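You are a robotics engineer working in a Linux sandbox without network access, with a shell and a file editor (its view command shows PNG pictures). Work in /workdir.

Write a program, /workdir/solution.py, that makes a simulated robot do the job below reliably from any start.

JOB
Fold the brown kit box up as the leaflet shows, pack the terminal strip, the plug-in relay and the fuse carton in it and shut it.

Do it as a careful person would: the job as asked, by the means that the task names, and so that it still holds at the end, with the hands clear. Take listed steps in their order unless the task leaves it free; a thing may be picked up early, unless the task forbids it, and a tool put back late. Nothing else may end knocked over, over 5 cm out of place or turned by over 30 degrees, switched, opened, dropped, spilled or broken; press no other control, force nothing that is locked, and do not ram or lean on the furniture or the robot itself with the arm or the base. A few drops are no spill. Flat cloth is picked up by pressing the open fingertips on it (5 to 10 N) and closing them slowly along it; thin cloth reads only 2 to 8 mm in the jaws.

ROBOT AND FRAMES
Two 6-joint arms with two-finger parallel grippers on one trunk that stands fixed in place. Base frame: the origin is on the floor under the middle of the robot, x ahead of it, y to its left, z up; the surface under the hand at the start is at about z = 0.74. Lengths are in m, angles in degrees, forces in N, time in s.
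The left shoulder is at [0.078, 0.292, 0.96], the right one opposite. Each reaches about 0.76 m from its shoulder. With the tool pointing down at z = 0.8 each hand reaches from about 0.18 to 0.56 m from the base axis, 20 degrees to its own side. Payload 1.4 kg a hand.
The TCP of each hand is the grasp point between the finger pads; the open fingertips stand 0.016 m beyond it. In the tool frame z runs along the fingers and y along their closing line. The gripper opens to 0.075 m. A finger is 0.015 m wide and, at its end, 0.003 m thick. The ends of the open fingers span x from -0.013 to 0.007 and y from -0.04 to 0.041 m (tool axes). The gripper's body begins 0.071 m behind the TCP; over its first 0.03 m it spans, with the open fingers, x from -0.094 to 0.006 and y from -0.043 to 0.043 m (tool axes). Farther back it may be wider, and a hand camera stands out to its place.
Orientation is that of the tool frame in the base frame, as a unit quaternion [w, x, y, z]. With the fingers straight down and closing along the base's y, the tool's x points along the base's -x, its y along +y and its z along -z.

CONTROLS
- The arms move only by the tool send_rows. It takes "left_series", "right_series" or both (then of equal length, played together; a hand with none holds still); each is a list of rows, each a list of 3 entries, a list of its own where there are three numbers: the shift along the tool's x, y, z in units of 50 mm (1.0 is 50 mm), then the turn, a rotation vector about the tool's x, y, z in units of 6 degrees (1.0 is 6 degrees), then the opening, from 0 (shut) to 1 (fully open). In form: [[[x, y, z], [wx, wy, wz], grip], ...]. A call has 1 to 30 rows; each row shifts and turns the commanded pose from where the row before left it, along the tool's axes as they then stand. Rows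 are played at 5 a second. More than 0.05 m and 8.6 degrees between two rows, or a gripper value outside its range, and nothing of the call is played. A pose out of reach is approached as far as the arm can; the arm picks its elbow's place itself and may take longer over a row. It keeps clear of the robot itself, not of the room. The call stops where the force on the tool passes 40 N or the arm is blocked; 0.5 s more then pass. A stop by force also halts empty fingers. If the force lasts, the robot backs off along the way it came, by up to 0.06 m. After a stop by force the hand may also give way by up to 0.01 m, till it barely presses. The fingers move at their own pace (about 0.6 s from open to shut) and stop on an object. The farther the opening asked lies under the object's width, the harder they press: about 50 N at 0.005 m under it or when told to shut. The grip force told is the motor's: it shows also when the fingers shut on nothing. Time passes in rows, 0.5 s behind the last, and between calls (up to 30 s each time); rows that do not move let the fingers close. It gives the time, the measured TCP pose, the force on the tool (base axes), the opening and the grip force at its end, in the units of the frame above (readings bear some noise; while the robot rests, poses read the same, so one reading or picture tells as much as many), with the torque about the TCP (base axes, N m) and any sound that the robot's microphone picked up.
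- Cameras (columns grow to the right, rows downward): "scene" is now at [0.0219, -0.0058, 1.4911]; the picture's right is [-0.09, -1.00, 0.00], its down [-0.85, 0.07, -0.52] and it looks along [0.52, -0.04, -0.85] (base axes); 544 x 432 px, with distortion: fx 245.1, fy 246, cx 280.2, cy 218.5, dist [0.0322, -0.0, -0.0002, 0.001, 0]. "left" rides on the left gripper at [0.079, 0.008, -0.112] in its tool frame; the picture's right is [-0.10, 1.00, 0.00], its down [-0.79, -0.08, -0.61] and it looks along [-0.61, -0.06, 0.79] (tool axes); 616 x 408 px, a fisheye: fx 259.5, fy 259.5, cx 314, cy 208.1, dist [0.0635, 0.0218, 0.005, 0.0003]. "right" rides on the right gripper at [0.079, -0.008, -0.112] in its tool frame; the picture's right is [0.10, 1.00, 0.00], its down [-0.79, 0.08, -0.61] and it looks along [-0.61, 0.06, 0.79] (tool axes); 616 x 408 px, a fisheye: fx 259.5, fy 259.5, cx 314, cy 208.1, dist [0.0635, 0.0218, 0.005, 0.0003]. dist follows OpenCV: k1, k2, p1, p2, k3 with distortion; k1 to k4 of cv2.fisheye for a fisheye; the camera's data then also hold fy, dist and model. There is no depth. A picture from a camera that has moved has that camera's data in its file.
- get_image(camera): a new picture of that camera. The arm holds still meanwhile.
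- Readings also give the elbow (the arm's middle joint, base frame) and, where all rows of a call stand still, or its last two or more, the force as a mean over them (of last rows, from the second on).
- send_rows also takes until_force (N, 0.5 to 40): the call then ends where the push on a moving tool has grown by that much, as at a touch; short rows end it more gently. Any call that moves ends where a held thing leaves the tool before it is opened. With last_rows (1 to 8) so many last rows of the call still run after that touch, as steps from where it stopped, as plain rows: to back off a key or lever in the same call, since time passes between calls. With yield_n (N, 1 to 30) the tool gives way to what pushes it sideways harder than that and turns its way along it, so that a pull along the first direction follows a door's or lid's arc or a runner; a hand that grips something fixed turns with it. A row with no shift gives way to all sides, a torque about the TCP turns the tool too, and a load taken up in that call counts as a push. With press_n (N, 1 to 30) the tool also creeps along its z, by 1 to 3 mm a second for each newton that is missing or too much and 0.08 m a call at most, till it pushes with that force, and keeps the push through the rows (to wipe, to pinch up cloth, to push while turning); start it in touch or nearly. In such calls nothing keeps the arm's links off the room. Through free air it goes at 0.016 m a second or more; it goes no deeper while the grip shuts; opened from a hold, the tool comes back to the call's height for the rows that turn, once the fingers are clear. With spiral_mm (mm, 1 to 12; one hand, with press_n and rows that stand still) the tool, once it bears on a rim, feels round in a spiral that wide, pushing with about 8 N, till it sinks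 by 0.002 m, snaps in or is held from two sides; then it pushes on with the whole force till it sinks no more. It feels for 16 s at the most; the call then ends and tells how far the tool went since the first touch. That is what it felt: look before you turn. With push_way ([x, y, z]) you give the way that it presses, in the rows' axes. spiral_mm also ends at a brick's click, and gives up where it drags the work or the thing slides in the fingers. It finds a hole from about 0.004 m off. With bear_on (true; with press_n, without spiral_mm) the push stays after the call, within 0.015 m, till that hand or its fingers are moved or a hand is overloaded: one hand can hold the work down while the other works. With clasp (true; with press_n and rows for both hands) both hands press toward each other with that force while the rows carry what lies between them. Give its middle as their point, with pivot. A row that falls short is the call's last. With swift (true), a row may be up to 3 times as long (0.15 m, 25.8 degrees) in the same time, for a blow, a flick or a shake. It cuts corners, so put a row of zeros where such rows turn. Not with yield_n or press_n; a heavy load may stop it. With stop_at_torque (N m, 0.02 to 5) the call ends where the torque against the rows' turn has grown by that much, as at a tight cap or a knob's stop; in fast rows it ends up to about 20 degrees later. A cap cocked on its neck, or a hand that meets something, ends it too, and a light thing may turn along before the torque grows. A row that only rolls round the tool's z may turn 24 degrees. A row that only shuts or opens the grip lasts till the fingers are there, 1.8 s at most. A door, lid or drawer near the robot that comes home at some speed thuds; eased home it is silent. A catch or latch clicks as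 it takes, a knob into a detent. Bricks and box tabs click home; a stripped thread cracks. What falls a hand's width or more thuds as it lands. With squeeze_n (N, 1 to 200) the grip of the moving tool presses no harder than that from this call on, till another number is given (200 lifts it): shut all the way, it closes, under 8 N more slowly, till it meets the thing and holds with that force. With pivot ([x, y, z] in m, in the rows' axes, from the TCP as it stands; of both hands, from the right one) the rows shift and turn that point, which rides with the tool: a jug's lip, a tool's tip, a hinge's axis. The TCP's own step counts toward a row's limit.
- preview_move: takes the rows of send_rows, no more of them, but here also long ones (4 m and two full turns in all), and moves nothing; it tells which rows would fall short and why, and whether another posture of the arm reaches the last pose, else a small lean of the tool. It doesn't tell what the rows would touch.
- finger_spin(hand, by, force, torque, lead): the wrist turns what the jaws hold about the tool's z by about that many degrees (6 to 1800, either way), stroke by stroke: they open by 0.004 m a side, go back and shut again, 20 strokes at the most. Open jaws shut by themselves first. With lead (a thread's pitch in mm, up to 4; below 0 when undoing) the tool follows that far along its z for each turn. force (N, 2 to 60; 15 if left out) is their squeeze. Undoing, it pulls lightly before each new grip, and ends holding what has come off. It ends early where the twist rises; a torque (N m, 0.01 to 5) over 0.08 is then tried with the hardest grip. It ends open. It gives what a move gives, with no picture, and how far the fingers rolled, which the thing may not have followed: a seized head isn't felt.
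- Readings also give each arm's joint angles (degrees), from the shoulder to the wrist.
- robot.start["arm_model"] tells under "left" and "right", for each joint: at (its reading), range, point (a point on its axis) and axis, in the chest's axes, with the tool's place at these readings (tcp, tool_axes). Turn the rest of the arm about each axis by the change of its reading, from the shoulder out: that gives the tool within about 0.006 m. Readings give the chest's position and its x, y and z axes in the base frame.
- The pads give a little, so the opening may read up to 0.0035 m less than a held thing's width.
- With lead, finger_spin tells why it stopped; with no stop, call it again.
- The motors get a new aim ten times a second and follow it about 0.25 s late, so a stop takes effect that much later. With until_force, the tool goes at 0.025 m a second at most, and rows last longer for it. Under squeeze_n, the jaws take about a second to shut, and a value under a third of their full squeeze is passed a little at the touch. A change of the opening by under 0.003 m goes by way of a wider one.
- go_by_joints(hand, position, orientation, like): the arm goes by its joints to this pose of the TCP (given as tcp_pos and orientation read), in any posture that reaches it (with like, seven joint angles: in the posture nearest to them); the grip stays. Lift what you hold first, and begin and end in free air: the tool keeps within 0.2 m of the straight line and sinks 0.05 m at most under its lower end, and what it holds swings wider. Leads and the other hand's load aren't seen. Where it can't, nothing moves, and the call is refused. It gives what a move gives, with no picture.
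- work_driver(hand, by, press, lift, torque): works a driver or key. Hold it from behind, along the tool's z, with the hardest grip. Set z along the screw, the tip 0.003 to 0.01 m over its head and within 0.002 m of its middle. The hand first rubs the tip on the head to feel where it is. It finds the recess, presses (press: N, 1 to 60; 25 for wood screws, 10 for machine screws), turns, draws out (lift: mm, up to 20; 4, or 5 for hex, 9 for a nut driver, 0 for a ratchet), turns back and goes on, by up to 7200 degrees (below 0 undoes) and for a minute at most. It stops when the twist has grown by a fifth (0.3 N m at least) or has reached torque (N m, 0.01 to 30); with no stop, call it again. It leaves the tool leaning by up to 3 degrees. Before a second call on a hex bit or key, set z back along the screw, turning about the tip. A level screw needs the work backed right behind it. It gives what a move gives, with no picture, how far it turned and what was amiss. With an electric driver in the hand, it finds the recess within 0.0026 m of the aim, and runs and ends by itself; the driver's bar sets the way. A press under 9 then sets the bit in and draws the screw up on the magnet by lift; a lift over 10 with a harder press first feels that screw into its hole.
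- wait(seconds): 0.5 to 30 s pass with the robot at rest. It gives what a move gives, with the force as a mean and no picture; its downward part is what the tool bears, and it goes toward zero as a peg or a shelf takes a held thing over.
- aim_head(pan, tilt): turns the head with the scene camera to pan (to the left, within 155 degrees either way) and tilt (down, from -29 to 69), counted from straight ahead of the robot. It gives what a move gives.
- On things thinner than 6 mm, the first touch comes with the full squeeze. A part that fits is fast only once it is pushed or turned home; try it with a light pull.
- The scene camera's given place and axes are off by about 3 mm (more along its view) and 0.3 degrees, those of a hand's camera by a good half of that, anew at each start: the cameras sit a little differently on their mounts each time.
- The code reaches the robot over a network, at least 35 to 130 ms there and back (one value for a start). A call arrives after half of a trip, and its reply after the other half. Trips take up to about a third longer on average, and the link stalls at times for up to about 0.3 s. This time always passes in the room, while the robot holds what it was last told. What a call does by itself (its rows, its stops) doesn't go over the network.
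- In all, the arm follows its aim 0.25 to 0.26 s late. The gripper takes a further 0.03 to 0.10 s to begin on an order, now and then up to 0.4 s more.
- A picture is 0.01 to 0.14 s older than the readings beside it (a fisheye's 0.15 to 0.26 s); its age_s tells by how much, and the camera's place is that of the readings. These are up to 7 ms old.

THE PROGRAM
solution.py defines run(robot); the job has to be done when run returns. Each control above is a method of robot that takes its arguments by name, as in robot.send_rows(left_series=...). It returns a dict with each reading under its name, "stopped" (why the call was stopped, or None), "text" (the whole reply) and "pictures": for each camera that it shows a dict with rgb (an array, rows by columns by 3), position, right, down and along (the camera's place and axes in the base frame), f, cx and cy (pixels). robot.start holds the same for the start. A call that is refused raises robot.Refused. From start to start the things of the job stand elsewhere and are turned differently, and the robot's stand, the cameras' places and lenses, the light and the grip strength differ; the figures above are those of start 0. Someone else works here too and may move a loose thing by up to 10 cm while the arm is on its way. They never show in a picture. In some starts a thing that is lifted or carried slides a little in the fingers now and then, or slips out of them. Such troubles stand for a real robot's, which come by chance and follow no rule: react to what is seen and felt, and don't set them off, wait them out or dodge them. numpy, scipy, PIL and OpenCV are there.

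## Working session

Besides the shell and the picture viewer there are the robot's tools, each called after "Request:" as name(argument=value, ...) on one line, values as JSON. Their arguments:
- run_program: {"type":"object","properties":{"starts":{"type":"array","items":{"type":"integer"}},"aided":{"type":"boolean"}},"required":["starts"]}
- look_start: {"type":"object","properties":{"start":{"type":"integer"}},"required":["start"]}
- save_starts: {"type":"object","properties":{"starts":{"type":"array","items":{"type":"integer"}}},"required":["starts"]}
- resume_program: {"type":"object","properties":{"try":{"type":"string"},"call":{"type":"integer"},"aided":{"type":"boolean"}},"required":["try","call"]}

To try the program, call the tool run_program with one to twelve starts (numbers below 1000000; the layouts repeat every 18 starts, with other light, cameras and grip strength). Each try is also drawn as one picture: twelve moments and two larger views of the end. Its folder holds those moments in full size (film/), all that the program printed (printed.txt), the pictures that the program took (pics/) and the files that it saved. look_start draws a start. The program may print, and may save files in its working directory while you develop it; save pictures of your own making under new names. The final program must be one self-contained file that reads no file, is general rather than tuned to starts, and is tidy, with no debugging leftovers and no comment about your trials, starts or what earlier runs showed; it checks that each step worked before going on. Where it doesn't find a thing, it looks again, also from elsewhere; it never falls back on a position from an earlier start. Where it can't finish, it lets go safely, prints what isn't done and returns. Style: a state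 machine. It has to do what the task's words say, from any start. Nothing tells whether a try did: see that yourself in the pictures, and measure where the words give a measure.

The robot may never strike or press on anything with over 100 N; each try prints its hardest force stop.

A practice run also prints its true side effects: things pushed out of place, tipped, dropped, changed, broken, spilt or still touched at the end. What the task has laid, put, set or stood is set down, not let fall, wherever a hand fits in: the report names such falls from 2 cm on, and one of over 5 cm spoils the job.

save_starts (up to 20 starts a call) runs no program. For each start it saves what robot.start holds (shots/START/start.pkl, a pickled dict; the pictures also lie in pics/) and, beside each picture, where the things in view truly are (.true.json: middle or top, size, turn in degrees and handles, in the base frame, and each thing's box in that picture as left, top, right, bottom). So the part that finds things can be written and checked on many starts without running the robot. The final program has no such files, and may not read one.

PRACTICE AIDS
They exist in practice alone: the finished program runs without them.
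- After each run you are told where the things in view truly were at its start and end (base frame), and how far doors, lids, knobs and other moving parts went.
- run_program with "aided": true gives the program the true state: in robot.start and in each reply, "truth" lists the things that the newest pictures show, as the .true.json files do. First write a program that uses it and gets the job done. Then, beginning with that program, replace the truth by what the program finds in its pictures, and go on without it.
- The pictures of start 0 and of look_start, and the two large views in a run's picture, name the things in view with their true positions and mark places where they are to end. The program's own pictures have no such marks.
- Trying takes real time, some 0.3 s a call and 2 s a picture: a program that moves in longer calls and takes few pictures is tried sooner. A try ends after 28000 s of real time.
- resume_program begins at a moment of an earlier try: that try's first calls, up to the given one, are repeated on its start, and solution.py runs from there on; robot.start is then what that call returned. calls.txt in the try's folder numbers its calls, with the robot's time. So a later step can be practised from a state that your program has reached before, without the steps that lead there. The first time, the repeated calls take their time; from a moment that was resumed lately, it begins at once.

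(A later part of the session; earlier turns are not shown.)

```bash
cd /workdir; cat src/pack.py src/rig.py
```

```text
# ---------------------------------------------------------------- moving the parts

GRIP = 9 * Z  # the point of the tool at which a part's middle is held
PACK_LEAN = 15
CARRY_HEIGHT, OVER_WALL = 35.0, 68.0


def backed(pose, distance):
    return shifted(pose, -distance * pose[:3, 2])


def distance_to(point, low, high):
    return np.linalg.norm(point - np.clip(point, low, high), axis=-1)


def distance_to_blank(box, places):
    return distance_to((places - box[:2, 3]) @ box[:2, :2], (-SIDE_EDGE, -INNER_EDGE), (SIDE_EDGE, FLAP_EDGE))


class Packer:
    """Finds the parts, moves them off the work area and sets them into the box."""

    def __init__(self, bench, parts):
        self.bench, self.rig, self.world, self.parts = bench, bench.rig, bench.world, parts
        self.row = {}

    def sight(self, hand, name, place, floor=0.0):
        """Look for a part near a place, from where the hand is."""
        self.rig.settle(hand)
        part = self.rig.top_view(hand, self.rig.picture(hand), PART_HEIGHT + floor, 1.25, place, (300, 300)).find_part(name)
        self.parts[name] = part
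        return part

    def search(self, name):
        """Look for a part with the head camera, then with each hand's camera from several places."""
        self.rig.retire(*HANDS)
        best = self.rig.top_view("scene", self.rig.picture("scene"), PART_HEIGHT, 2.5).find_part(name)
        for hand, place in product(HANDS, [(470, 420), (300, 450), (540, 260)]):
            if best.fit > 0.55:
                break
            self.rig.travel(hand, self.rig.vantage(hand, np.multiply(place, (1, self.world.chains[hand].side)), 230))
            best = max(best, self.rig.top_view(hand, self.rig.picture(hand), PART_HEIGHT, 2.5).find_part(name), key=lambda part: part.fit)
            self.rig.retire(hand)
        if best.fit < 0.3:
            raise Setback(f"the {name} is nowhere to be seen")
        self.parts[name] = best

    def ease(self, hand, grasp):
        return min(self.rig.ease(hand, pose) for pose in (grasp, backed(grasp, 70), shifted(grasp, CARRY_HEIGHT * Z)))

    @staticmethod
    def grasp(place, yaw, lean=(0, 0), gap=60):
        """The pose that holds a part which lies at a place, with the camera toward the yaw."""
        R = turn(Z, yaw) @ pointing(lean, (1, 0))
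        height = 4.5 - (TIP - GRIP) @ R[2] + abs(R[2, :2]) @ (TIP_HALF + [0, gap / 2])
        return frame(R, [*place, TABLE_Z + height] - R @ GRIP)

    def best_grasp(self, hand, part):
        """Of the grasps that the arm reaches, the one that leans most like the hand in the box."""
        leans = sorted(product(range(-21, 55, 6), range(-24, 25, 6)), key=lambda lean: abs(lean[0] - PACK_LEAN) + 3 * abs(lean[1]))
        for lean in leans:
            grasp = max((self.grasp(part.place, part.yaw + flip, lean) for flip in (0, 180)), key=lambda pose: self.ease(hand, pose))
            if self.ease(hand, grasp) > 5:
                return grasp
        raise Setback("a part lies out of reach")

    def clearance(self, place):
        """How far a place lies from where the blank and the hands will move."""
        bench, goal = self.bench, self.bench.station(FAR_X)
        point = np.array([place[0], STATION_Y - bench.near * place[1]])
        boxes = [blend(self.world.box(), frame(turn(Z, goal[2]), (*goal[:2], TABLE_Z)), s) for s in (0, 0.25, 0.5, 0.75)]
        return min(distance_to(point, (200, -245), (bench.outer_x + 200, 370)), *[distance_to_blank(box, place) for box in boxes],
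                   distance_to(point, (CLAMP_X - 80, 0), (CLAMP_X + 80, 450)))

    def in_the_way(self, name):
        """Whether a part lies in the work area, or so far off that it has to be fetched first."""
        place = self.parts[name].place
        reach = np.linalg.norm(place - self.world.chains[self.hand_for(place)].column[:2])
        return self.clearance(place) < np.hypot(*PART_SIZE[name]) / 2 + 5 or reach > 430

    @staticmethod
    def hand_for(place):
        return "left" if place[1] > 0 else "right"

    def take(self, name):
        """Find a part and lift it. Gives the hand and its grasp."""
        rig, width = self.rig, PART_SIZE[name][1]
        for _ in attempts(5, f"the {name} cannot be picked up"):
            if self.parts[name].fit < 0.3:
                self.search(name)
            place = self.parts[name].place
            hand = self.hand_for(place)
            self.rig.retire(HANDS[hand == "left"])
            rig.travel(hand, rig.vantage(hand, place, 115), gap=FULL_GAP)
            part = self.sight(hand, name, place)
            for _ in range(3):
                if part.fit < 0.3:
                    break
                grasp, before = self.best_grasp(hand, part), part
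                rig.travel(hand, backed(grasp, 70), gap=FULL_GAP)
                part = self.sight(hand, name, part.place)
                if part.fit < 0.6 or np.linalg.norm(part.place - before.place) > 20 or abs(wrap(part.yaw - before.yaw, 180)) > 25:
                    continue
                grasp = self.best_grasp(hand, part)
                rig.travel(hand, backed(grasp, 30), gap=width + 28, pace=20)
                rig.settle(hand)
                rig.travel(hand, grasp, pace=8, rest=1)
                rig.play({hand: [(grasp, 0, NO_LOAD)]}, rest=6, squeeze_n=25)
                if 15 < rig.gap(hand) < width + 8:
                    rig.travel(hand, shifted(grasp, CARRY_HEIGHT * Z), pace=12, carrying=True)
                    return hand, grasp
                rig.play({hand: [(grasp, width + 28, NO_LOAD)]}, rest=3)
                rig.travel(hand, backed(grasp, 70), gap=FULL_GAP)
                part = self.sight(hand, name, part.place)

    def set_down(self, hand, pose, play):
        """Lower the held part until it bears, let go by a little play, and draw the fingers out."""
        rig, gap = self.rig, self.rig.gap(hand) + play
        rig.settle(hand, carrying=True)
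        rig.travel(hand, shifted(pose, 6 * Z), pace=12, carrying=True)
        rig.settle(hand, carrying=True)
        rig.play({hand: [(shifted(pose, 3 * Z), 0, NO_LOAD), (pose, 0, NO_LOAD), (pose, 0, load_at(-2 * Z))]}, rest=1, carrying=True)
        rig.play({hand: [(pose, gap, NO_LOAD)]}, rest=3)
        rig.travel(hand, backed(pose, 30), pace=8)
        rig.travel(hand, backed(pose, 60), backed(pose, 80), gap=gap + 10, pace=20)

    def carry(self, hand, *poses):
        """Carry the held part low. If the arm is stopped with the part still in its jaws, it is set down on the spot."""
        try:
            self.rig.travel(hand, *poses, pace=25, carrying=True)
        except Setback:
            if self.rig.gap(hand) > 15 and "held thing" not in (self.rig.reply["stopped"] or ""):
                tool = self.rig.tool(hand)
                self.set_down(hand, shifted(tool, (TABLE_Z + 6 - apply(tool, TIP)[2]) * Z), 15)
            raise

    def free_spot(self, hand, name, grasp):
        """Where a part is out of the way and easy to take again: the place, and the pose that sets it down there."""
        chain, radius = self.world.chains[hand], np.hypot(*PART_SIZE[name]) / 2
        others = [part.place for other, part in self.parts.items() if other != name and part.fit > 0.3]
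        grip, facing = apply(grasp, GRIP), np.degrees(np.arctan2(grasp[1, 0], grasp[0, 0]))

        def rate(place):
            toward = chain.column[:2] - place
            pose = shifted(about(grip, Z, np.degrees(np.arctan2(toward[1], toward[0])) - facing) @ grasp, [*(place - grip[:2]), 0])
            margins = [self.clearance(place) - radius - 12, self.bench.table.room(place) - radius - 15, 410 - np.linalg.norm(toward),
                       3 * (self.ease(hand, pose) - 6), *[np.linalg.norm(place - other) - 105 for other in others]]
            return min(0, *margins) - 0.01 * np.linalg.norm(place - (400, 360 * chain.side)), place, pose

        return max((rate(np.array([x, y * chain.side])) for x in range(280, 540, 20) for y in range(340, 560, 20)), key=lambda spot: spot[0])[1:]

    def park(self, hand, name, grasp):
        place, pose = self.free_spot(hand, name, grasp)
        toward = self.world.chains[hand].column[:2] - grasp[:2, 3]
        drawn_in = shifted(grasp, [*(unit(toward) * np.clip(grasp[0, 3] - 470, 0, 150)), CARRY_HEIGHT])
        self.carry(hand, drawn_in, shifted(pose, CARRY_HEIGHT * Z))
        self.set_down(hand, pose, 18)
        self.sight(hand, name, place)

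    def clear(self):
        """Move the parts that lie in the way aside."""
        for name in self.parts:
            if self.parts[name].fit < 0.3:
                self.search(name)
        for name in sorted(self.parts, key=lambda name: -abs(self.parts[name].place[1])):
            for _ in attempts(4, f"the {name} is still in the way"):
                if self.parts[name].fit < 0.3:
                    self.search(name)
                if not self.in_the_way(name):
                    break
                hand, grasp = self.take(name)
                self.park(hand, name, grasp)
        self.rig.retire(*HANDS)

    def insert(self, hand, name, a):
        """Carry a part into its row of the box. The aft hand goes round the raised lid."""
        bench, world = self.bench, self.world
        place = lambda a, v: apply(world.box(), bench.mirror * (a, v, 0))[:2]
        pose = lambda a, v, z: shifted(self.grasp(place(a, v), world.x[2] + 90 * bench.own[hand][1], (PACK_LEAN, 0)), z * Z)
        way = [(a, -160)] if hand == bench.fore else [(150, 335), (150, 10)]
        self.carry(hand, *[pose(*point, CARRY_HEIGHT) for point in way], pose(*way[-1], OVER_WALL), pose(a, 4, OVER_WALL))
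        bench.look(hand, carrying=True)
        self.rig.travel(hand, pose(a, 4, OVER_WALL), carrying=True)
        self.set_down(hand, pose(a, 4, CARD), 11)
        self.sight(hand, name, place(a, 4), CARD)
        self.rig.travel(hand, *[pose(*point, 85) for point in way[::-1]], gap=FULL_GAP)

    def is_packed(self, name):
        part = self.parts[name]
        return part.fit > 0.3 and (abs(apply(inverse(self.world.box()), [*part.place, TABLE_Z])[:2]) < (76, 62)).all()

    def rows(self):
        """Where across the box each part goes. Those on the aft hand's side, which has the longer way, go nearest."""
        rows, a = {}, -64
        for name in sorted(self.parts, key=lambda name: self.parts[name].fit and self.hand_for(self.parts[name].place) == self.bench.aft):
            rows[name] = a + PART_SIZE[name][1] / 2
            a += PART_SIZE[name][1] + 15
        return rows

    def pack(self):
        self.row = rows = self.row or self.rows()
        for name in PART_SIZE:
            for _ in attempts(5, f"the {name} is not in the box"):
                if self.parts[name].fit < 0.3:
                    self.search(name)
                if self.is_packed(name):
                    break
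                hand, grasp = self.take(name)
                if abs(grasp[2, 2] + cosd(PACK_LEAN)) < 0.002 and grasp[2, 0] < 0:
                    self.insert(hand, name, rows[name])
                else:
                    self.park(hand, name, grasp)
        self.rig.retire(*HANDS)


# ---------------------------------------------------------------- moving the arms

STIFFNESS = np.radians([80, 80, 80, 10, 10, 10])  # N m a degree, for each joint
NO_LOAD = np.zeros(6)
MOST_GIVE = 76.0  # a command that leads the tool by much more counts as a blocked arm
PATIENCE = 2700.0  # seconds after which the job is given up
TIP = FINGER_REACH * Z
HAND_BALLS = np.array([(-37, 0, -62, 76), (90, 0, -120, 28), (-44, 0, -166, 40)])  # middles and radii, in the tool frame


class Setback(Exception):
    """A step did not go as planned."""


def attempts(count, trouble):
    """Rounds for a loop that is left as soon as its step has worked."""
    yield from range(count)
    raise Setback(trouble)


def load_at(force, tip=TIP):
    """A force (base axes) that the hand exerts at a point of the tool."""
    return np.r_[force, tip]


def row_count(start, end):
    step = inverse(start) @ end
    return int(1 + max(np.linalg.norm(step[:3, 3]) / 49, np.linalg.norm(rotvec(step[:3, :3])) / 8.5))


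def rows_between(start, end, gap, count):
    steps = [inverse(blend(start, end, i / count)) @ blend(start, end, (i + 1) / count) for i in range(count)]
    return [[(step[:3, 3] / 50).tolist(), (rotvec(step[:3, :3]) / 6).tolist(), float(np.clip(gap / FULL_GAP, 0, 1))] for step in steps]


class Arm:
    """What has been asked of one arm, and how far its joints trail their command either way."""

    def __init__(self, pose):
        self.command, self.aim, self.gap, self.load = pose, pose, FULL_GAP, NO_LOAD
        self.jaws, self.way, self.adrift = FULL_GAP, np.zeros(6), False
        self.drag = np.array([0.35, 0.65, 0.5, 0.5, 0.45, 0.42]) * [[1], [1]]


class Rig:
    """The robot, driven in true poses of the base frame, with the joints' give and friction allowed for.
    A path is a list of keys, and a key is a pose, a gap and a load."""

    def __init__(self, robot):
        self.robot, self.reply = robot, robot.start
        self.world = World(robot.start)
        self.arms = {hand: Arm(read_pose(robot.start, hand)) for hand in HANDS}
        self.clicks = 0

    def tool(self, hand):
        return self.world.tool(hand, self.reply)

    def gap(self, hand):
        return 1000 * self.reply[hand + "_finger_gap"]

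    def joints(self, hand):
        return self.world.chains[hand].solve(read_pose(self.reply, hand))[0]

    def joints_for(self, hand, pose, load=NO_LOAD):
        """The joint readings at which the tool truly has this pose."""
        return self.world.chains[hand].reach(pose, self.world.offset(hand), load[3:])

    def ease(self, hand, pose):
        """The least room that a pose leaves: to a joint's limit, to the stretched arm and to the trunk."""
        q, room = self.world.chains[hand].solve(pose, self.world.offset(hand))
        balls = apply(pose, HAND_BALLS[:, :3])
        trunk = np.hypot(np.maximum(balls[:, 0] - TRUNK_FRONT, 0), np.maximum(balls[:, 2] - TRUNK_TOP, 0)) - HAND_BALLS[:, 3]
        return min(room, q[2] - 35, trunk.min() / 2)

    def commands(self, hand, path):
        """The commanded poses and openings that take a hand along a path."""
        arm, chain = self.arms[hand], self.world.chains[hand]
        commands, last = [], self.joints(hand)
        for pose, gap, load in path:
            q = self.joints_for(hand, pose, load)
            moves = abs(q - last) > 0.08
            arm.way, last = np.where(moves, np.sign(q - last), arm.way), np.where(moves, q, last)
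            points, axes, tool = chain.links(q)
            give = np.cross(axes, apply(tool, load[3:]) - points) @ load[:3] / 1000 / STIFFNESS
            give /= max(1, np.linalg.norm(chain.links(q + give)[2][:3, 3] - tool[:3, 3]) / MOST_GIVE)
            q = np.clip(q + give + np.where(arm.way > 0, arm.drag[0], -arm.drag[1]), *(chain.limits + [0.5, -0.5]).T)
            # The gripper opens on its way to a change of under 3 mm, so none is asked of it.
            gap = path[-1][1] if abs(gap - path[-1][1]) <= 3.2 else gap
            arm.jaws = gap if abs(gap - arm.jaws) > 3.2 or gap in (0, FULL_GAP) else arm.jaws
            commands.append((chain.links(q)[2], arm.jaws))
        arm.aim, arm.gap, arm.load = path[-1]
        return commands

    def note(self, reply):
        self.reply = reply
        self.clicks += str(reply.get("heard")).count("click")

    def astray(self, hand, path):
        """Whether a hand that should have met nothing on its path is far from its command."""
        off = np.linalg.norm((read_pose(self.reply, hand) - self.arms[hand].command)[:3, 3])
        return off > 40 and not any(load[:3].any() for _, _, load in path)

    def anchor(self):
        """A stop leaves the arms' commands known only to some degrees. Set them anew, once the hands are in free air."""
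        if any(arm.load[:3].any() for arm in self.arms.values()):
            return
        for hand, arm in self.arms.items():
            if arm.adrift and self.tool(hand)[2, 3] > TABLE_Z + 95:
                arm.adrift, (x, y, z, w) = False, Rotation.from_matrix(arm.command[:3, :3]).as_quat()
                with suppress(self.robot.Refused):
                    self.note(self.robot.go_by_joints(hand=hand, position=(arm.command[:3, 3] / 1000).tolist(), orientation=[w, x, y, z],
                                                      like=list(self.reply[hand + "_joint angles"])))

    def play(self, paths, rest=0, carrying=False, **options):
        """Move hands along their paths together. Card that shifts in the jaws ends a call, which is then taken up again."""
        self.anchor()
        commands = {hand: self.commands(hand, path) for hand, path in paths.items()}
        count, done = max(map(len, commands.values())) + rest, 0
        while done < count:
            series, reached = {hand + "_series": [] for hand in commands}, []
            while done < count and len(reached) < 26:
                goals = {hand: commands[hand][min(done, len(commands[hand]) - 1)] for hand in commands}
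                parts = max(row_count(self.arms[hand].command, goals[hand][0]) for hand in commands)
                for hand, (pose, gap) in goals.items():
                    series[hand + "_series"] += rows_between(self.arms[hand].command, pose, gap, parts)
                    self.arms[hand].command = pose
                done += 1
                reached += [done] * parts
            self.note(self.robot.send_rows(**series, **options))
            stop = self.reply["stopped"]
            if stop or "out of reach" in self.reply["text"] or any(self.astray(hand, paths[hand]) for hand in paths):
                # A stop takes the command of either arm back to where that arm is, so a hand that holds has to press anew.
                for hand in HANDS if stop else paths:
                    commands.setdefault(hand, [(self.arms[hand].command, self.arms[hand].jaws)])
                    self.arms[hand].command, self.arms[hand].adrift = read_pose(self.reply, hand), True
                row = re.search(r"row (\d+).*held thing left", stop or "")
                if carrying or not row:
                    for hand in commands:
                        self.arms[hand].aim, self.arms[hand].load = self.tool(hand), NO_LOAD
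                    raise Setback(stop or "a pose is out of reach")
                done = min(reached[min(int(row[1]), len(reached)) - 1], count - 1)

    def route(self, hand, poses, gap, pace=40.0):
        """A path through free air: the fingertips go straight, and the wrist turns within its limits."""
        chain, last, path = self.world.chains[hand], self.arms[hand].aim, []
        for pose in poses:
            q0, q1, a, b = chain.solve(last)[0], chain.solve(pose)[0], apply(last, TIP), apply(pose, TIP)
            count = int(1 + max(np.linalg.norm(b - a) / pace, abs(q1 - q0)[4:].max() / 7, np.linalg.norm(pose[:3, 2] - last[:3, 2]) / 0.1))
            for s in np.arange(1, count + 1) / count:
                R = chain.links(q0 + s * (q1 - q0))[2][:3, :3]
                path.append((frame(R, a + s * (b - a) - R @ TIP), gap, NO_LOAD))
            last = pose
        return path

    def travel(self, hand, *poses, gap=None, pace=40.0, **options):
        self.play({hand: self.route(hand, poses, self.arms[hand].gap if gap is None else gap, pace)}, **options)

    def vantage(self, hand, place, distance, twist=0):
        """A pose that points at a place on the table from a distance, and leans toward the shoulder as far as the reach asks."""
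        toward = self.world.chains[hand].column[:2] - place
        facing = turn(Z, np.degrees(np.arctan2(toward[1], toward[0])))
        turns = [facing @ pointing((lean, 0), heading(twist)) for lean in range(0, 61, 6)]
        return max((frame(R, [*place, TABLE_Z] - R @ (TIP + distance * Z)) for R in turns), key=lambda pose: min(self.ease(hand, pose), 12))

    def retire(self, *hands):
        """Take hands up and aside, out of the head camera's view."""
        paths = {}
        for hand in hands:
            aim, rest = self.arms[hand].aim, self.vantage(hand, np.array([290, 400 * self.world.chains[hand].side]), 240)
            raised = blend(aim, shifted(aim, (rest[2, 3] - aim[2, 3]) * Z), 0.5)
            if np.linalg.norm(aim - rest) > 1:
                paths[hand] = self.route(hand, [raised, rest] if self.ease(hand, raised) > 5 else [rest], FULL_GAP, 45)
        if paths:
            self.play(paths)

    def withdraw(self):
        """Stop pressing, let go, and draw both hands back along their fingers and away."""
        for stage in range(4):
            for hand in HANDS:
                tool, gap = self.tool(hand), min(self.gap(hand) + 25, FULL_GAP) if stage == 0 and self.gap(hand) > 1.5 else self.gap(hand)
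                self.arms[hand].aim = tool
                try:
                    if stage == 0:
                        self.play({hand: [(tool, gap, NO_LOAD)]}, rest=3, squeeze_n=50)
                    elif stage == 3:
                        self.retire(hand)
                    elif tool[2, 3] < TABLE_Z + 200:
                        self.travel(hand, shifted(tool, 70 * (Z if stage == 2 else -tool[:3, 2])), gap=gap, pace=15)
                except (Setback, self.robot.Refused) as trouble:
                    print(f"The {hand} hand is hindered: {trouble}")

    def miss(self, hand):
        """How far the fingertips are from their aim."""
        return apply(self.arms[hand].aim, TIP) - apply(self.tool(hand), TIP)

    def settle(self, hand, **options):
        """In free air, work off what friction leaves between the tool and its aim, and learn that friction."""
        arm = self.arms[hand]
        for _ in range(4):
            if np.linalg.norm(self.miss(hand)) < 1.2:
                break
            short = (self.joints_for(hand, arm.aim, arm.load) - self.joints(hand)) * arm.way
            if abs(short).max() < 3:
                arm.drag = np.clip(arm.drag + 0.5 * short * [arm.way > 0, arm.way < 0], 0.1, 1.6)
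            self.play({hand: [(arm.aim, arm.gap, arm.load)]}, rest=1, **options)

    def wait(self, seconds):
        self.note(self.robot.wait(seconds=seconds))

    def overdue(self):
        return self.reply["time"] > PATIENCE

    def picture(self, camera):
        """A new picture, taken at rest, with the arms in it marked."""
        if self.overdue():
            raise Setback("the time is up")
        self.wait(0.5)
        picture = Picture(self.robot.get_image(camera=camera)["pictures"][camera])
        self.world.hide_arms(camera, picture, self.reply)
        return picture

    def top_view(self, camera, picture, *grid):
        return TopView(picture, self.world.eye(camera, picture, self.reply), *grid)
```

```bash
cd /workdir; cat src/world.py src/dev.py ex/a4.py mk.sh; cat src/model.py
```

```text
# ---------------------------------------------------------------- what is known of the box, the arms and the cameras

TABLE_Z = 740.0
HANDS = ("left", "right")
BOX, HEAD = slice(0, 3), slice(3, 9)
OFFSET = {"left": slice(9, 15), "right": slice(15, 21)}
PLAY = {"left": slice(21, 27), "right": slice(27, 33)}
MOUNT = {"left": slice(33, 36), "right": slice(36, 39)}
CREASE = {name: 39 + i for i, name in enumerate(CREASES)}
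PLAY_SPREAD = np.array([0.25, 0.2, 0.3, 0.35, 0.3, 0.3])


class World:
    """A Kalman filter over the box's place, its crease angles and the errors of the arms and cameras."""

    def __init__(self, start):
        self.chains = {hand: Chain(start, hand) for hand in HANDS}
        self.mounts = {hand: inverse(read_pose(start, hand)) @ Picture(start["pictures"][hand]).pose for hand in HANDS}
        self.x = np.zeros(39 + len(CREASES))
        spread = np.full(len(self.x), 0.05)
        spread[HEAD] = [0.3, 0.3, 0.3, 4, 4, 5]
        for hand in HANDS:
            spread[OFFSET[hand]] = [0.8, 1.0, 1.5, 2.5, 2.5, 2.5]
            spread[PLAY[hand]] = PLAY_SPREAD
            spread[MOUNT[hand]] = [1.0, 1.0, 0.5]
        self.cov = np.diag(spread ** 2)

    def reset(self, index, value, spread):
        self.x[index] = value
        self.cov[index, :] = self.cov[:, index] = 0
        k = np.arange(len(self.x))[index]
        self.cov[k, k] = np.square(spread)

    def loosen(self, shift, yaw):
        """Allow for the box having moved."""
        self.cov[BOX, BOX] += np.diag(np.square([shift, shift, yaw]))

    def expect(self, name, angle, spread=0.05):
        self.reset(CREASE[name], angle, spread)

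    def assume(self, angles, spread=0.05):
        for name, angle in angles.items():
            self.expect(name, angle, spread)

    def angle(self, name):
        return self.x[CREASE[name]]

    def angles(self, x=None):
        return {name: (self.x if x is None else x)[i] for name, i in CREASE.items()}

    def box(self, x=None):
        a, b, yaw = (self.x if x is None else x)[BOX]
        return frame(turn(Z, yaw), (a, b, TABLE_Z))

    def offset(self, hand, x=None):
        """How far an arm's joints truly stand from their readings."""
        x = self.x if x is None else x
        return x[OFFSET[hand]] + x[PLAY[hand]]

    def error(self, hand, q, x=None):
        """The rigid map from the pose that is read at joint angles q to the true pose."""
        chain = self.chains[hand]
        return chain.links(q + self.offset(hand, x))[2] @ inverse(chain.links(q)[2])

    def tool(self, hand, reply, x=None):
        return self.error(hand, np.array(reply[hand + "_joint angles"])[JOINTS], x) @ read_pose(reply, hand)

    def eye(self, camera, picture, reply, x=None):
        """A camera's true pose in the base frame."""
        x = self.x if x is None else x
        if camera == "scene":
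            return picture.pose @ frame(from_rotvec(x[HEAD][:3]), x[HEAD][3:])
        q = np.array(reply[camera + "_joint angles"])[JOINTS]
        return self.error(camera, q, x) @ shifted(picture.pose, read_pose(reply, camera)[:3, :3] @ x[MOUNT[camera]])

    def hide_arms(self, camera, picture, reply):
        eye = self.eye(camera, picture, reply)
        blot(picture, eye, [TRUNK], 1)
        for hand in HANDS:
            parts = hand_parts(1000 * reply[hand + "_finger_gap"])
            if hand == camera:
                blot(picture, self.mounts[hand], parts, 4)
                continue
            tool = self.tool(hand, reply)
            joints = self.chains[hand].links(np.array(reply[hand + "_joint angles"])[JOINTS])[0]
            cube = box_points(*[(-30, 30)] * 3)
            parts = [apply(tool, part) for part in parts + CAMERA_PARTS]
            parts += [np.vstack([a + cube, b + cube]) for a, b in zip(joints[1:4], joints[2:5])]
            blot(picture, eye, parts, 3)

    def measure(self, views, guesses):
        """Set some creases to the guess that the views bear out best, and refine it."""
        support = lambda guess: sum(view.support({**self.angles(), **guess}) for view in views)
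        best = max(guesses, key=support)
        for span in (6, 2) if len(best) > 1 else (3,):
            for name in list(best):
                best = max(({**best, name: best[name] + span * step} for step in sorted(np.linspace(-1, 1, 9), key=abs)), key=support)
        self.assume(best, 0.8)

    def track(self, camera, picture, reply, reaches=(12, 8, 5, 3, 3), skip=()):
        """Fit the state to a picture's edges, but for the panels that ride on the creases to skip.
        Gives the share of the model's edges that it found."""
        if camera != "scene":
            self.reset(PLAY[camera], 0, PLAY_SPREAD)
        own = [HEAD] if camera == "scene" else [OFFSET[camera], PLAY[camera], MOUNT[camera]]
        rigid = np.concatenate([np.arange(len(self.x))[s] for s in [BOX] + own])
        prior = np.linalg.inv(self.cov)
        x = self.x.copy()
        for reach in reaches:
            eye = inverse(self.box(x)) @ self.eye(camera, picture, reply, x)
            edges = visible_edges(picture, eye, self.angles(x))
            normals, offsets, strengths, seen = find_edges(picture, eye, edges, reach)
            seen &= ~riding(skip)[EDGE_PANEL[edges["k"]]]
            k = seen & (strengths > 6)
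            points, offsets, panel = edges["points"][k], offsets[k], EDGE_PANEL[edges["k"][k]]
            local = apply(inverse(eye), points)
            slope = np.stack([np.sum((picture.pixels(local + 0.1 * a) - picture.pixels(local)) * normals[k], 1) * 10 for a in np.eye(3)], 1)
            J = np.zeros((len(points), len(x)))
            for i in rigid:
                y = x.copy()
                y[i] += 0.01
                moved = apply(inverse(self.eye(camera, picture, reply, y)) @ self.box(y), points)
                J[:, i] = np.sum((moved - local) * slope, 1) * 100
            for name, i in CREASE.items():
                parent, (u, v), axis, _ = PANELS[name]
                F = edges["frames"][parent]
                motion = np.radians(np.cross(F[:3, :3] @ axis, points - apply(F, [u, v, CARD / 2]))) @ eye[:3, :3]
                J[:, i] = np.sum(motion * slope, 1) * CARRIES[name][panel]
            step = np.zeros(len(x))
            for _ in range(6):
                misses = offsets - J @ step
                weights = 1 / (1 + (4 * misses / reach) ** 2) / (0.5 * reach) ** 2
                information = J.T @ (J * weights[:, None]) + prior
                step = np.linalg.solve(information, J.T @ (weights * offsets) + prior @ (self.x - x))
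            x += step
        self.x, self.cov = x, np.linalg.inv(information)
        return np.sum(abs(misses) < 1.2) / max(seen.sum(), 1)


# ---- development helpers (not part of the final program)
import pickle, time, base64, zlib, traceback
np.set_printoptions(suppress=True, linewidth=200, precision=1)
TN = {"front": "front wall", "top": "wall top", "inner": "inner wall", "back": "back wall", "lid": "lid", "flap": "lid flap"}
for s_, w_ in ((1, "right"), (-1, "left")):
    TN.update({("side", s_): w_ + " side", ("front ear", s_): w_ + " front ear", ("back ear", s_): w_ + " back ear", ("wing", s_): w_ + " lid wing"})
SH = {n: (n if isinstance(n, str) else ''.join(w[0] for w in n[0].split()) + ('+' if n[1] > 0 else '-')) for n in TN}
FIX = False
D = type("D", (), dict(gauge=None, job=None, state=None, n=0, t=0, truth=None, pics=0, data=None, told={}, checks={}, samples=[], out=None, t0=time.time()))
_print = print


def print(*a):
    if D.out is None: D.out = open("log.txt", "w")
    _print(*a, file=D.out); D.out.flush()
    if str(a[0]).startswith(("Setback", "Not done", "The ", "Trace")): _print(f"#{D.n}", *a)


class Spy:
    def __init__(self, robot):
        self.r, self.start, self.Refused = robot, robot.start, robot.Refused

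    def __getattr__(self, name):
        def call(**k):
            out = getattr(self.r, name)(**k)
            D.n += 1; D.t = out.get("time", D.t)
            if name == "get_image":
                D.pics += 1; D.truth = out.get("truth"); D.data = out["pictures"][k["camera"]]
            if out.get("stopped"): print("   !! call", D.n, "stopped", out["stopped"])
            if out.get("heard"): print("   !! call", D.n, "heard", out["heard"])
            if "out of reach" in out.get("text", ""): print("   !! call", D.n, [l for l in out["text"].split("\n") if "out of reach" in l][0][:220])
            return out
        return call


def true_state():
    T = {t["name"]: t for t in D.truth or []}
    return T.get("brown kit box"), {n: T["brown kit box " + m]["now"] for n, m in TN.items() if "brown kit box " + m in T}, T


def compare(world):
    b, a, _ = true_state()
    if not b: return f"box {world.x[BOX]} " + ' '.join(f"{SH[n]} {v:.0f}" for n, v in world.angles().items() if abs(v - D.told.get(n, 0)) > 1.5 and not D.told.update({n: v}))
    e = world.x[BOX] - [b["centre"][0] * 1000, b["centre"][1] * 1000, b["yaw"]]; e[2] = wrap(e[2])
    out = f"box {b['centre'][0] * 1000:.0f},{b['centre'][1] * 1000:.0f},{b['yaw']:.0f} err {e}"
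    for n, v in a.items():
        if abs(v - D.told.get(n, 0)) > 1.5 or abs(v - world.angle(n)) > 2.5:
            out += f" {SH[n]} {v:.0f}({world.angle(n) - v:+.0f}){'!!' if abs(v - world.angle(n)) > 5 else ''}"; D.told[n] = v
    return out


def where(label, *hands):
    b = D.job.bench; rig = b.rig; B = rig.world.box()
    for h in hands:
        tip = rig.arms[h].load[3:] if rig.arms[h].load[3:].any() else TIP
        at = apply(inverse(B) @ rig.tool(h), tip) * b.mirror; aim = apply(inverse(B) @ rig.arms[h].aim, tip) * b.mirror
        print(f"  #{D.n} {label} {h[0]} tip", at, "off", at - aim, "gap", round(rig.gap(h), 1), "q", np.round(rig.joints(h)).astype(int))


def snap(cam, label=""):
    D.job.rig.robot.get_image(camera=cam); b, a, _ = true_state()
    print(f"  #{D.n} snap {label} p{D.pics}", b and (b["centre"][:2], b["yaw"]), {SH[n]: round(v) for n, v in a.items() if abs(v - D.told.get(n, 0)) > 1.5})
    D.told.update(a)


def checkpoint():
    j = D.job; rig = j.rig
    if not j.bench: return
    D.checks[D.n] = pickle.dumps(dict(n=D.n, state=D.state, x=j.world.x, cov=j.world.cov, arms={h: a.__dict__ for h, a in rig.arms.items()}, clicks=rig.clicks, told=D.told,
                                      parts={n: tuple(p) for n, p in j.packer.parts.items()}, near=j.bench.near))
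    D.checks["table"] = j.bench.table.__dict__
    D.checks["start"] = dict({k: v for k, v in rig.robot.start.items() if k not in ("pictures", "truth")},
                             pictures={h: dict(rig.robot.start["pictures"][h], rgb=np.zeros((9, 9, 3), np.uint8)) for h in HANDS})
    pickle.dump(D.checks, open("checks.pkl", "wb"))


def brief(a):
    if isinstance(a, (float, np.floating)): return f"{a:.0f}"
    if isinstance(a, np.ndarray): return str(np.round(a)) if a.size < 4 else ''
    if isinstance(a, dict): return ','.join(SH.get(k, k) for k in a)
    return str(a) if isinstance(a, (str, int, tuple)) else ''


def watch(cls, name, before=None, after=None):
    f = getattr(cls, name)

    def g(self, *a, **k):
        if before: before(self, name, a, k)
        try: return f(self, *a, **k)
        finally:
            if after: after(self, name, a, k)
    setattr(cls, name, g)


def enter(self, name, a, k):
    if isinstance(self, Job): D.state = name
    checkpoint(); print(f"{'==' if isinstance(self, Job) else '>'} #{D.n} t{D.t:.0f} r{time.time() - D.t0:.0f} {name}", *map(brief, a))


def remember(self, name, a, k):
    D.before = (self.world.x.copy(), self.world.cov.copy())


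def looked(self, name, a, k):
    w = self.world
    D.samples.append(dict(name=name, a=a, k=k, x=D.before[0], cov=D.before[1], after=w.x.copy(), n=D.n, pic=D.pics, truth=D.truth, near=self.near,
                          data={k: v for k, v in D.data.items() if k != "rgb"}, reply={k: v for k, v in self.rig.reply.items() if k not in ("pictures", "truth", "text")}))
    if D.gauge is None: print(f"  #{D.n} p{D.pics} {name} {a[0][0]} {D.share:.2f}", compare(w))


def gauged(self, name, a, k):
    w = self.world; views = D.samples[D.gauge:]; D.gauge = None
    if views: views[-1].update(gauge=a, views=len(views), result=w.x.copy())
    print(f"  #{D.n} p{D.pics} gauge {a[0][0]} {D.share:.2f}", compare(w))
    if FIX:
        for n, v in true_state()[1].items():
            if abs(v - w.angle(n)) > FIX: w.expect(n, v, 0.5); print("   FIXED", SH[n])


def sighted(self, name, a, k):
    part = a[1] if name == "sight" else a[0]; p = self.parts[part]; t = true_state()[2].get(part)
    print(f"  #{D.n} p{D.pics} {name} {part} fit {p.fit:.2f}", p.place, p.yaw, *([f"true {np.array(t['centre']) * 1000} {t['yaw']} tilt {t['tilt']}"] if t else []))


_track = World.track


def track(self, *a, **k):
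    D.share = _track(self, *a, **k)
    if D.state == "survey" or a[0] == "scene": print(f"  #{D.n} p{D.pics} track {a[0]} {D.share:.2f}", compare(self))
    return D.share


World.track = track
D.calls = []
_note = Rig.note


def note(self, reply):
    _note(self, reply)
    T = {t["name"]: t for t in reply.get("truth") or []}
    import sys
    f, names = sys._getframe(1), []
    while f and len(names) < 4:
        names += [f.f_code.co_name] * (f.f_code.co_name not in ("g", "play", "<lambda>", "go", "go_both")); f = f.f_back
    rec = dict(n=D.n, t=D.t, where=names, box=self.world.box(), near=D.job.bench and D.job.bench.near,
               true={SH[n]: T["brown kit box " + m]["now"] for n, m in TN.items() if "brown kit box " + m in T}, tbox=T.get("brown kit box"), stop=reply.get("stopped"), heard=reply.get("heard"))
    for h, a in self.arms.items():
        rec[h] = dict(aim=a.aim, load=a.load, gapcmd=a.gap, way=a.way.copy(), drag=a.drag.copy(), tool=self.tool(h), gap=self.gap(h), force=reply[h + "_force"],
                      grip=reply[h + "_gripper_force"], q=self.joints(h), qaim=self.joints_for(h, a.aim), qcmd=self.world.chains[h].solve(a.command)[0])
    D.calls.append(rec)


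Rig.note = note
for n_ in list(Job.STEPS) + ["recover"]: watch(Job, n_, enter if n_ != "recover" else None)
for c_, names_ in ((Folder, "prise clamp stroke ear raise_front roll_front lock_front"), (Bench, "shift"), (Packer, "take park insert"),
                   (Closer, "scoop swing_over poise tuck press_flush")):
    for n_ in names_.split(): watch(c_, n_, enter)
for n_ in ("look", "find_again"): watch(Bench, n_, remember, looked)
watch(Bench, "gauge", lambda self, *a: setattr(D, "gauge", len(D.samples)), gauged)
for n_ in ("sight", "search"): watch(Packer, n_, None, sighted)


def begin(robot):
    spy = Spy(robot)
    if "RESUME" not in globals():
        D.job = Job(spy); return "survey"
    c, table, spy.start = pickle.loads(zlib.decompress(base64.b64decode(RESUME))); c = pickle.loads(c)
    D.job = j = Job(spy); D.n, D.told, D.state = c["n"], c["told"], c["state"]
    j.world.x, j.world.cov, j.rig.clicks = c["x"], c["cov"], c["clicks"]
    for h, a in c["arms"].items(): j.rig.arms[h].__dict__.update(a)
    t = Table.__new__(Table); t.__dict__.update(table); j.bench = b = Bench(j.rig, t)
    j.folder, j.packer, j.closer = Folder(b), Packer(b, {n: Sighting(*p) for n, p in c["parts"].items()}), Closer(b)
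    j.rig.reply = robot.start if "left_tcp_pos" in robot.start else spy.wait(seconds=0.5)
    return c["state"]


def stop_at(name):
    setattr(Job, name, lambda self: (enter(self, name, (), {}), "done")[1])


def main(job, state):
    job.run(state)


def run(robot):
    try:
        state = begin(robot); main(D.job, state)
    except Exception:
        print(traceback.format_exc()[-1200:])
    for s in D.samples:
        if "gauge" in s: s["gauge"] = (s["gauge"][0], None, *s["gauge"][2:])
    pickle.dump(D.samples, open("samples.pkl", "wb")); pickle.dump(D.calls, open("calls.pkl", "wb"))
    print(f"end #{D.n} t{D.t:.0f} r{time.time() - D.t0:.0f} cpu {time.process_time():.0f}")
def main(job, state):
    b = [t for t in job.rig.robot.start["truth"] if t["name"] == "brown kit box"][0]["centre"]
    near = lambda x, y: abs(b[0] - x) < 0.004 and abs(b[1] - y) < 0.004
    kind = 1 if near(0.471, 0.077) or near(0.349, -0.072) else 2 if near(0.471, -0.021) else 3 if near(0.315, 0.063) else 0
    print("inject", kind)
    tuck, poise, brace, shove = Closer.tuck, Closer.poise, Hold.brace, Closer.shove

    def bad_tuck(self, *a):
        Closer.tuck = tuck
        Closer.shove = lambda s, v, z, *r: shove(s, v, z + 14, *r)
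        try: tuck(self, *a)
        finally: Closer.shove = shove

    def bad_poise(self, *a):
        Closer.poise = poise
        raise Setback("injected")

    def bad_brace(self, push):
        if push == 0.5:
            Hold.brace = brace
            raise Setback("injected")
        brace(self, push)

    if kind == 1: Closer.tuck = bad_tuck
    if kind == 2: Closer.poise = bad_poise
    if kind == 3: Hold.brace = bad_brace
    job.run(state)
#!/bin/bash
# ./mk.sh final | ./mk.sh ex/x.py [RUN CALL]
cd /workdir; (cd src; cat head.py geom.py kin.py model.py camera.py track0.py world.py find.py rig.py bench.py fold.py pack.py close.py job.py) > solution.py
[ "$1" != final ] && cat src/dev.py $1 >> solution.py
if [ -n "$2" ]; then python3 - "$2" "$3" <<'Q'
import sys,glob,pickle,base64,zlib,os
d=sorted(glob.glob('runs/'+sys.argv[1]+'*'))[-1];C=pickle.load(open(d+'/checks.pkl','rb'));c=C[int(sys.argv[2])]
open('solution.py','a').write('\nRESUME=%r\n'%(base64.b64encode(zlib.compress(pickle.dumps((c,C['table'],C['start'])))).decode()))
print('resume',os.path.basename(d),'call',sys.argv[2],pickle.loads(c)['state'])
Q
fi
python3 -c "import ast;ast.parse(open('solution.py').read())"
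# ---------------------------------------------------------------- the blank

# Box frame: origin under the middle of the floor panel, u across, v toward the lid, z up.
CARD = 2.8
SIDE_U, WALL_V, EAR_V, WING_U = 91.4, 81.5, 78.2, 87.0
TOP_V, INNER_V, LID_V, FLAP_V = 129.6, 136.3, 129.7, 282.7
SIDE_EDGE, WING_EDGE, INNER_EDGE, FLAP_EDGE = 139.5, 127.1, 182.5, 321.6


def mirrored(half):
    return half + [(-u, v) for u, v in half[::-1]]


def blank_panels():
    """name: (parent, hinge point, hinge axis, outline) in the flat blank."""
    panels = {
        "floor": (None, None, None, mirrored([(SIDE_U, -WALL_V), (SIDE_U, -EAR_V), (SIDE_U, EAR_V), (SIDE_U, WALL_V)])),
        "front": ("floor", (0, -WALL_V), -X, mirrored([(92.8, -TOP_V), (92.8, -86), (SIDE_U, -WALL_V)])),
        "top": ("front", (0, -TOP_V), -X, mirrored([(88.7, -INNER_V), (88.7, -TOP_V)])),
        "inner": ("top", (0, -INNER_V), -X, mirrored([(33.5, -INNER_EDGE), (35.5, -185.4), (67.5, -185.4), (69.5, -INNER_EDGE),
                                                      (85.8, -INNER_EDGE), (88.7, -INNER_V)])),
        "back": ("floor", (0, WALL_V), X, mirrored([(SIDE_U, WALL_V), (SIDE_U, LID_V)])),
        "lid": ("back", (0, LID_V), X, mirrored([(WING_U, LID_V), (WING_U, 135), (WING_U, 276), (WING_U, FLAP_V)])),
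        "flap": ("lid", (0, FLAP_V), X, mirrored([(82.3, FLAP_V), (70.8, FLAP_EDGE)])),
    }
    for s in (1, -1):
        parts = {
            "side": ("floor", (SIDE_U, 0), -s * Y, [(SIDE_U, -EAR_V), (SIDE_EDGE, -EAR_V), (SIDE_EDGE, EAR_V), (SIDE_U, EAR_V)]),
            "front ear": (("side", s), (0, -EAR_V), -X, [(94.8, -138.2), (127.4, -138.2), (137.7, -118.2), (137.7, -EAR_V), (94.8, -EAR_V)]),
            "back ear": (("side", s), (0, EAR_V), X, [(94.8, EAR_V), (137.7, EAR_V), (137.7, 113.2), (127.4, 133.2), (94.8, 133.2)]),
            "wing": ("lid", (WING_U, 0), -s * Y, [(WING_U, 135), (95, 137.3), (104.3, 143.3), (115.5, 157.3), (WING_EDGE, 179),
                                                  (WING_EDGE, 260), (WING_U, 276)]),
        }
        for name, (parent, (u, v), axis, outline) in parts.items():
            panels[name, s] = (parent, (s * u, v), axis, [(s * a, b) for a, b in outline[::s]])
    return panels


PANELS = blank_panels()
CREASES = [name for name in PANELS if name != "floor"]
SLOTS = [[(s * u, v) for u, v in [(33, -77.4), (33, -72.8), (69, -72.8), (69, -77.4)][::s]] for s in (1, -1)]


def carries(crease, name):
    return name is not None and (name == crease or carries(crease, PANELS[name][0]))


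CARRIES = {crease: np.array([carries(crease, name) for name in PANELS]) for crease in CREASES}


def riding(creases):
    """Which panels ride on any of the creases."""
    return np.any([np.zeros(len(PANELS), bool)] + [CARRIES[crease] for crease in creases], 0)


def panel_frames(angles):
    """For each panel, the map from the flat blank to the box frame."""
    frames = {"floor": np.eye(4)}
    for name in CREASES:
        parent, (u, v), axis, _ = PANELS[name]
        frames[name] = frames[parent] @ about(np.array([u, v, CARD / 2]), axis, angles.get(name, 0.0))
    return frames


def edge_samples(spacing=5.0):
    """Points along all panel edges: panel index, place in the flat blank, direction along the edge."""
    index, places, tangents = [], [], []
    for i, name in enumerate(PANELS):
        for outline in [PANELS[name][3]] + (SLOTS if name == "floor" else []):
            for a, b in zip(np.array(outline, float), np.roll(outline, -1, 0)):
                length = np.linalg.norm(b - a)
                count = int(round((length - 3) / spacing)) if length > 7 else 0
                for k in range(count):
                    index.append(i)
                    places.append([*(a + unit(b - a) * (1.5 + (length - 3) * (k + 0.5) / count)), 0])
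                    tangents.append([*unit(b - a), 0])
    return np.array(index), np.array(places), np.array(tangents)


EDGE_PANEL, EDGE_PLACE, EDGE_ALONG = edge_samples()
RIMS = {name: np.vstack([np.linspace([*a, CARD / 2], [*b, CARD / 2], 6)[1:] for a, b in zip(outline, np.roll(outline, -1, 0))])
        for name, (_, _, _, outline) in PANELS.items()}


def inside(outline, points):
    """Which of the points lie within a polygon."""
    a = np.array(outline, float)
    b = np.roll(a, -1, 0)
    x, y = points[:, :1], points[:, 1:2]
    spans = (a[:, 1] > y) != (b[:, 1] > y)
    cross = a[:, 0] + (y - a[:, 1]) * (b[:, 0] - a[:, 0]) / (b[:, 1] - a[:, 1] + 1e-12)
    return (spans & (x < cross)).sum(1) % 2 == 1


def cast(frames, eye, points):
    """For rays from the eye through points: the first panel hit (-1: none), how far (1: at the point), on which face."""
    hit, depth, face = np.full(len(points), -1), np.full(len(points), np.inf), np.zeros(len(points))
    for i, name in enumerate(PANELS):
        back = inverse(frames[name])
        e, d = apply(back, eye), (points - eye) @ back[:3, :3].T
        for height in (0.0, CARD):
            t = (height - e[2]) / np.where(abs(d[:, 2]) < 1e-9, 1e-9, d[:, 2])
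            k = np.flatnonzero((t > 0) & (t < depth))
            at = e + t[k, None] * d[k]
            on = inside(PANELS[name][3], at)
            if name == "floor":
                on &= ~(inside(SLOTS[0], at) | inside(SLOTS[1], at))
            k = k[on]
            hit[k], depth[k], face[k] = i, t[k], np.sign(e[2] - CARD / 2)
    return hit, depth, face
```

```bash
cd /workdir; grep -n "def hand_parts" -B8 -A16 src/*.py | cut -c1-220; cat w/s1.py w/z1.py; ls runs/071_start45; sed -n 880,892p runs/071_start45/calls.txt | cut -c1-260; grep -n "#8[0-9][0-9]\|#9[0-2][0-9]" runs/071_start45/log.txt | cut -c1-200 | tail -32
```

```text
src/track0.py-1-# ---------------------------------------------------------------- edge tracking
src/track0.py-2-
src/track0.py-3-def box_points(x, y, z):
src/track0.py-4-    return np.array([(a, b, c) for a in x for b in y for c in z], float)
src/track0.py-5-
src/track0.py-6-
src/track0.py:7:def hand_parts(gap):
src/track0.py-8-    """Convex parts of a hand in the tool frame."""
src/track0.py-9-    # Cross-sections of a finger: z, x of its back edge, thickness there and at its front edge.
src/track0.py-10-    rings = [(16, -7, 3, 3), (-10, -29, 5, 9), (-32, -53, 6, 17), (-52, -92, 8, 27), (-64, -92, 8, 27)]
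src/track0.py-11-    parts = [box_points((-94, 6), (-46, 46), (-84, -64)), box_points((-90, -14), (-30, 30), (-200, -84))]
src/track0.py-12-    for sign in (1, -1):
src/track0.py-13-        corners = np.array([[(x, sign * (gap / 2 + y), z) for x, y in ((x0, 0), (x0, t0), (6, 0), (6, t1))] for z, x0, t0, t1 in rings])
src/track0.py-14-        parts += [corners[i:i + 2].reshape(-1, 3) for i in range(len(rings) - 1)]
src/track0.py-15-    return parts
src/track0.py-16-
src/track0.py-17-
src/track0.py-18-TRUNK_FRONT, TRUNK_TOP = 150.0, 880.0
src/track0.py-19-TRUNK = box_points((0, TRUNK_FRONT + 8), (-400, 400), (TRUNK_TOP - 100, TRUNK_TOP))
src/track0.py-20-CAMERA_PARTS = [box_points((66, 104), (-24, 24), (-136, -98)), box_points((-14, 70), (-14, 14), (-120, -106))]
src/track0.py-21-
src/track0.py-22-
src/track0.py-23-def blot(picture, eye, parts, margin):
import pickle,sys,glob,numpy as np
for d in sorted(glob.glob('/workdir/runs/07[01]*')):
    C=pickle.load(open(d+'/calls.pkl','rb'));T={};seen=0
    for i,c in enumerate(C):
        T.update(c['true'])
        if c['where'][0]=='brace' and c['where'][1]=='scoop':
            a={k:T.get(k) for k in ('s+','s-','be+','be-','w+','w-','flap')}
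            print(d[-11:],c['n'],a,[(x['true'].get('back'),x['true'].get('lid')) for x in C[i-1:i+5]]);break
import pickle,sys,glob,numpy as np
np.set_printoptions(suppress=True, linewidth=250, precision=1)
for d in sorted(glob.glob('/workdir/runs/07[01]*')):
    C=pickle.load(open(d+'/calls.pkl','rb'));out={'left':{},'right':{}};last=None
    for c in C:
        for h in out:
            r=c[h]
            if last is None or c['stop'] or not r['load'][:3].any() or last[h]['load'][:3].any() and not(c['where'][0]=='shift'): continue
            tip=np.r_[r['load'][3:],1];off=(r['tool']@tip-r['aim']@tip)[2];z=(r['aim']@tip)[2]-740
            w=c['where'][0]
            if w=='__init__': w='hold' if z<10 else 'wall'
            if w in('prise','hold','wall','shift','stroke'): out[h].setdefault(w,[]).append(off)
        last=c
    for h in out: print(d[-11:],h[0],*[f"{k} {np.round(v[:7]).astype(int)}" for k,v in sorted(out[h].items())])
calls.pkl
calls.txt
checks.pkl
film
film.png
log.txt
pics
printed.txt
samples.pkl
solution.py
880 1574.2 s send_rows
881 1575.8 s send_rows
882 1578.9 s send_rows
883 1580.1 s send_rows
884 1584.4 s send_rows
885 1585.4 s send_rows
886 1586.3 s send_rows
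887 1587.3 s send_rows
888 1588.3 s wait
889 1588.4 s get_image
890 1590.2 s send_rows
891 1591.5 s send_rows
892 1593.1 s send_rows
145:  #800 p122 sight plug-in relay fit 0.93 [396.4 362.3] 9 true [397. 350. 750.] 9.0 tilt 0
146:  #803 p123 sight plug-in relay fit 0.95 [397.6 361.7] 12 true [397. 350. 750.] 9.0 tilt 0
147:> #811 t1465 r2364 insert left plug-in relay -7
148:  #816 p124 look l 0.70 box 402,45,179 err [10.8  8.7  1.4] lid 4(+3)
149:  #828 p125 sight plug-in relay fit 0.92 [421.8  49.5] 90 true [410.  37. 753.] -91.0 tilt 0
150:> #829 t1488 r2396 take fuse carton
151:  #837 p126 sight fuse carton fit 0.92 [ 384.  -456.4] 93 true [ 357. -458.  750.] 92.0 tilt 0
152:  #840 p127 sight fuse carton fit 0.93 [ 384.  -457.9] 93 true [ 357. -458.  750.] 92.0 tilt 0
153:> #846 t1512 r2424 insert right fuse carton 43
156:  #859 p128 track scene 0.88 box 402,45,179 err [10.8  6.1  0.9] lid 4(+3)
157:  #862 p129 gauge l 0.89 box 402,45,179 err [11.6  5.4  0.9] lid 4(+3)
158:== #862 t1546 r2467 pack
159:> #862 t1546 r2467 take fuse carton
160:  #866 p130 sight fuse carton fit 0.00 None 0 true [255.  40. 750.] -91.0 tilt 0
161:  #869 p131 search fuse carton fit 0.93 [270.   44.9] 90 true [255.  40. 750.] -91.0 tilt 0
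162:  #873 p132 sight fuse carton fit 0.96 [267.6  39. ] 90 true [255.  40. 750.] -91.0 tilt 0
163:  #876 p133 sight fuse carton fit 0.89 [268.5  35.1] 87 true [255.  40. 750.] -91.0 tilt 0
164:> #883 t1580 r2515 insert left fuse carton 43
165:  #889 p134 look l 0.14 box 439,67,160 err [-25.1 -15.9  20.1] back 40(+1) lid 3(+4)
167:  #898 p135 track scene 0.86 box 439,67,160 err [ 9.3  4.9 -0. ] be+ 90(+5)!!
168:  #902 p136 gauge l 0.92 box 439,67,160 err [9.  7.6 0.5] be+ 90(+5)!!
169:== #902 t1611 r2561 pack
170:> #902 t1611 r2561 take fuse carton
171:  #909 p137 sight fuse carton fit 0.00 None 0 true [405.  49. 764.] -76.0 tilt 144
```

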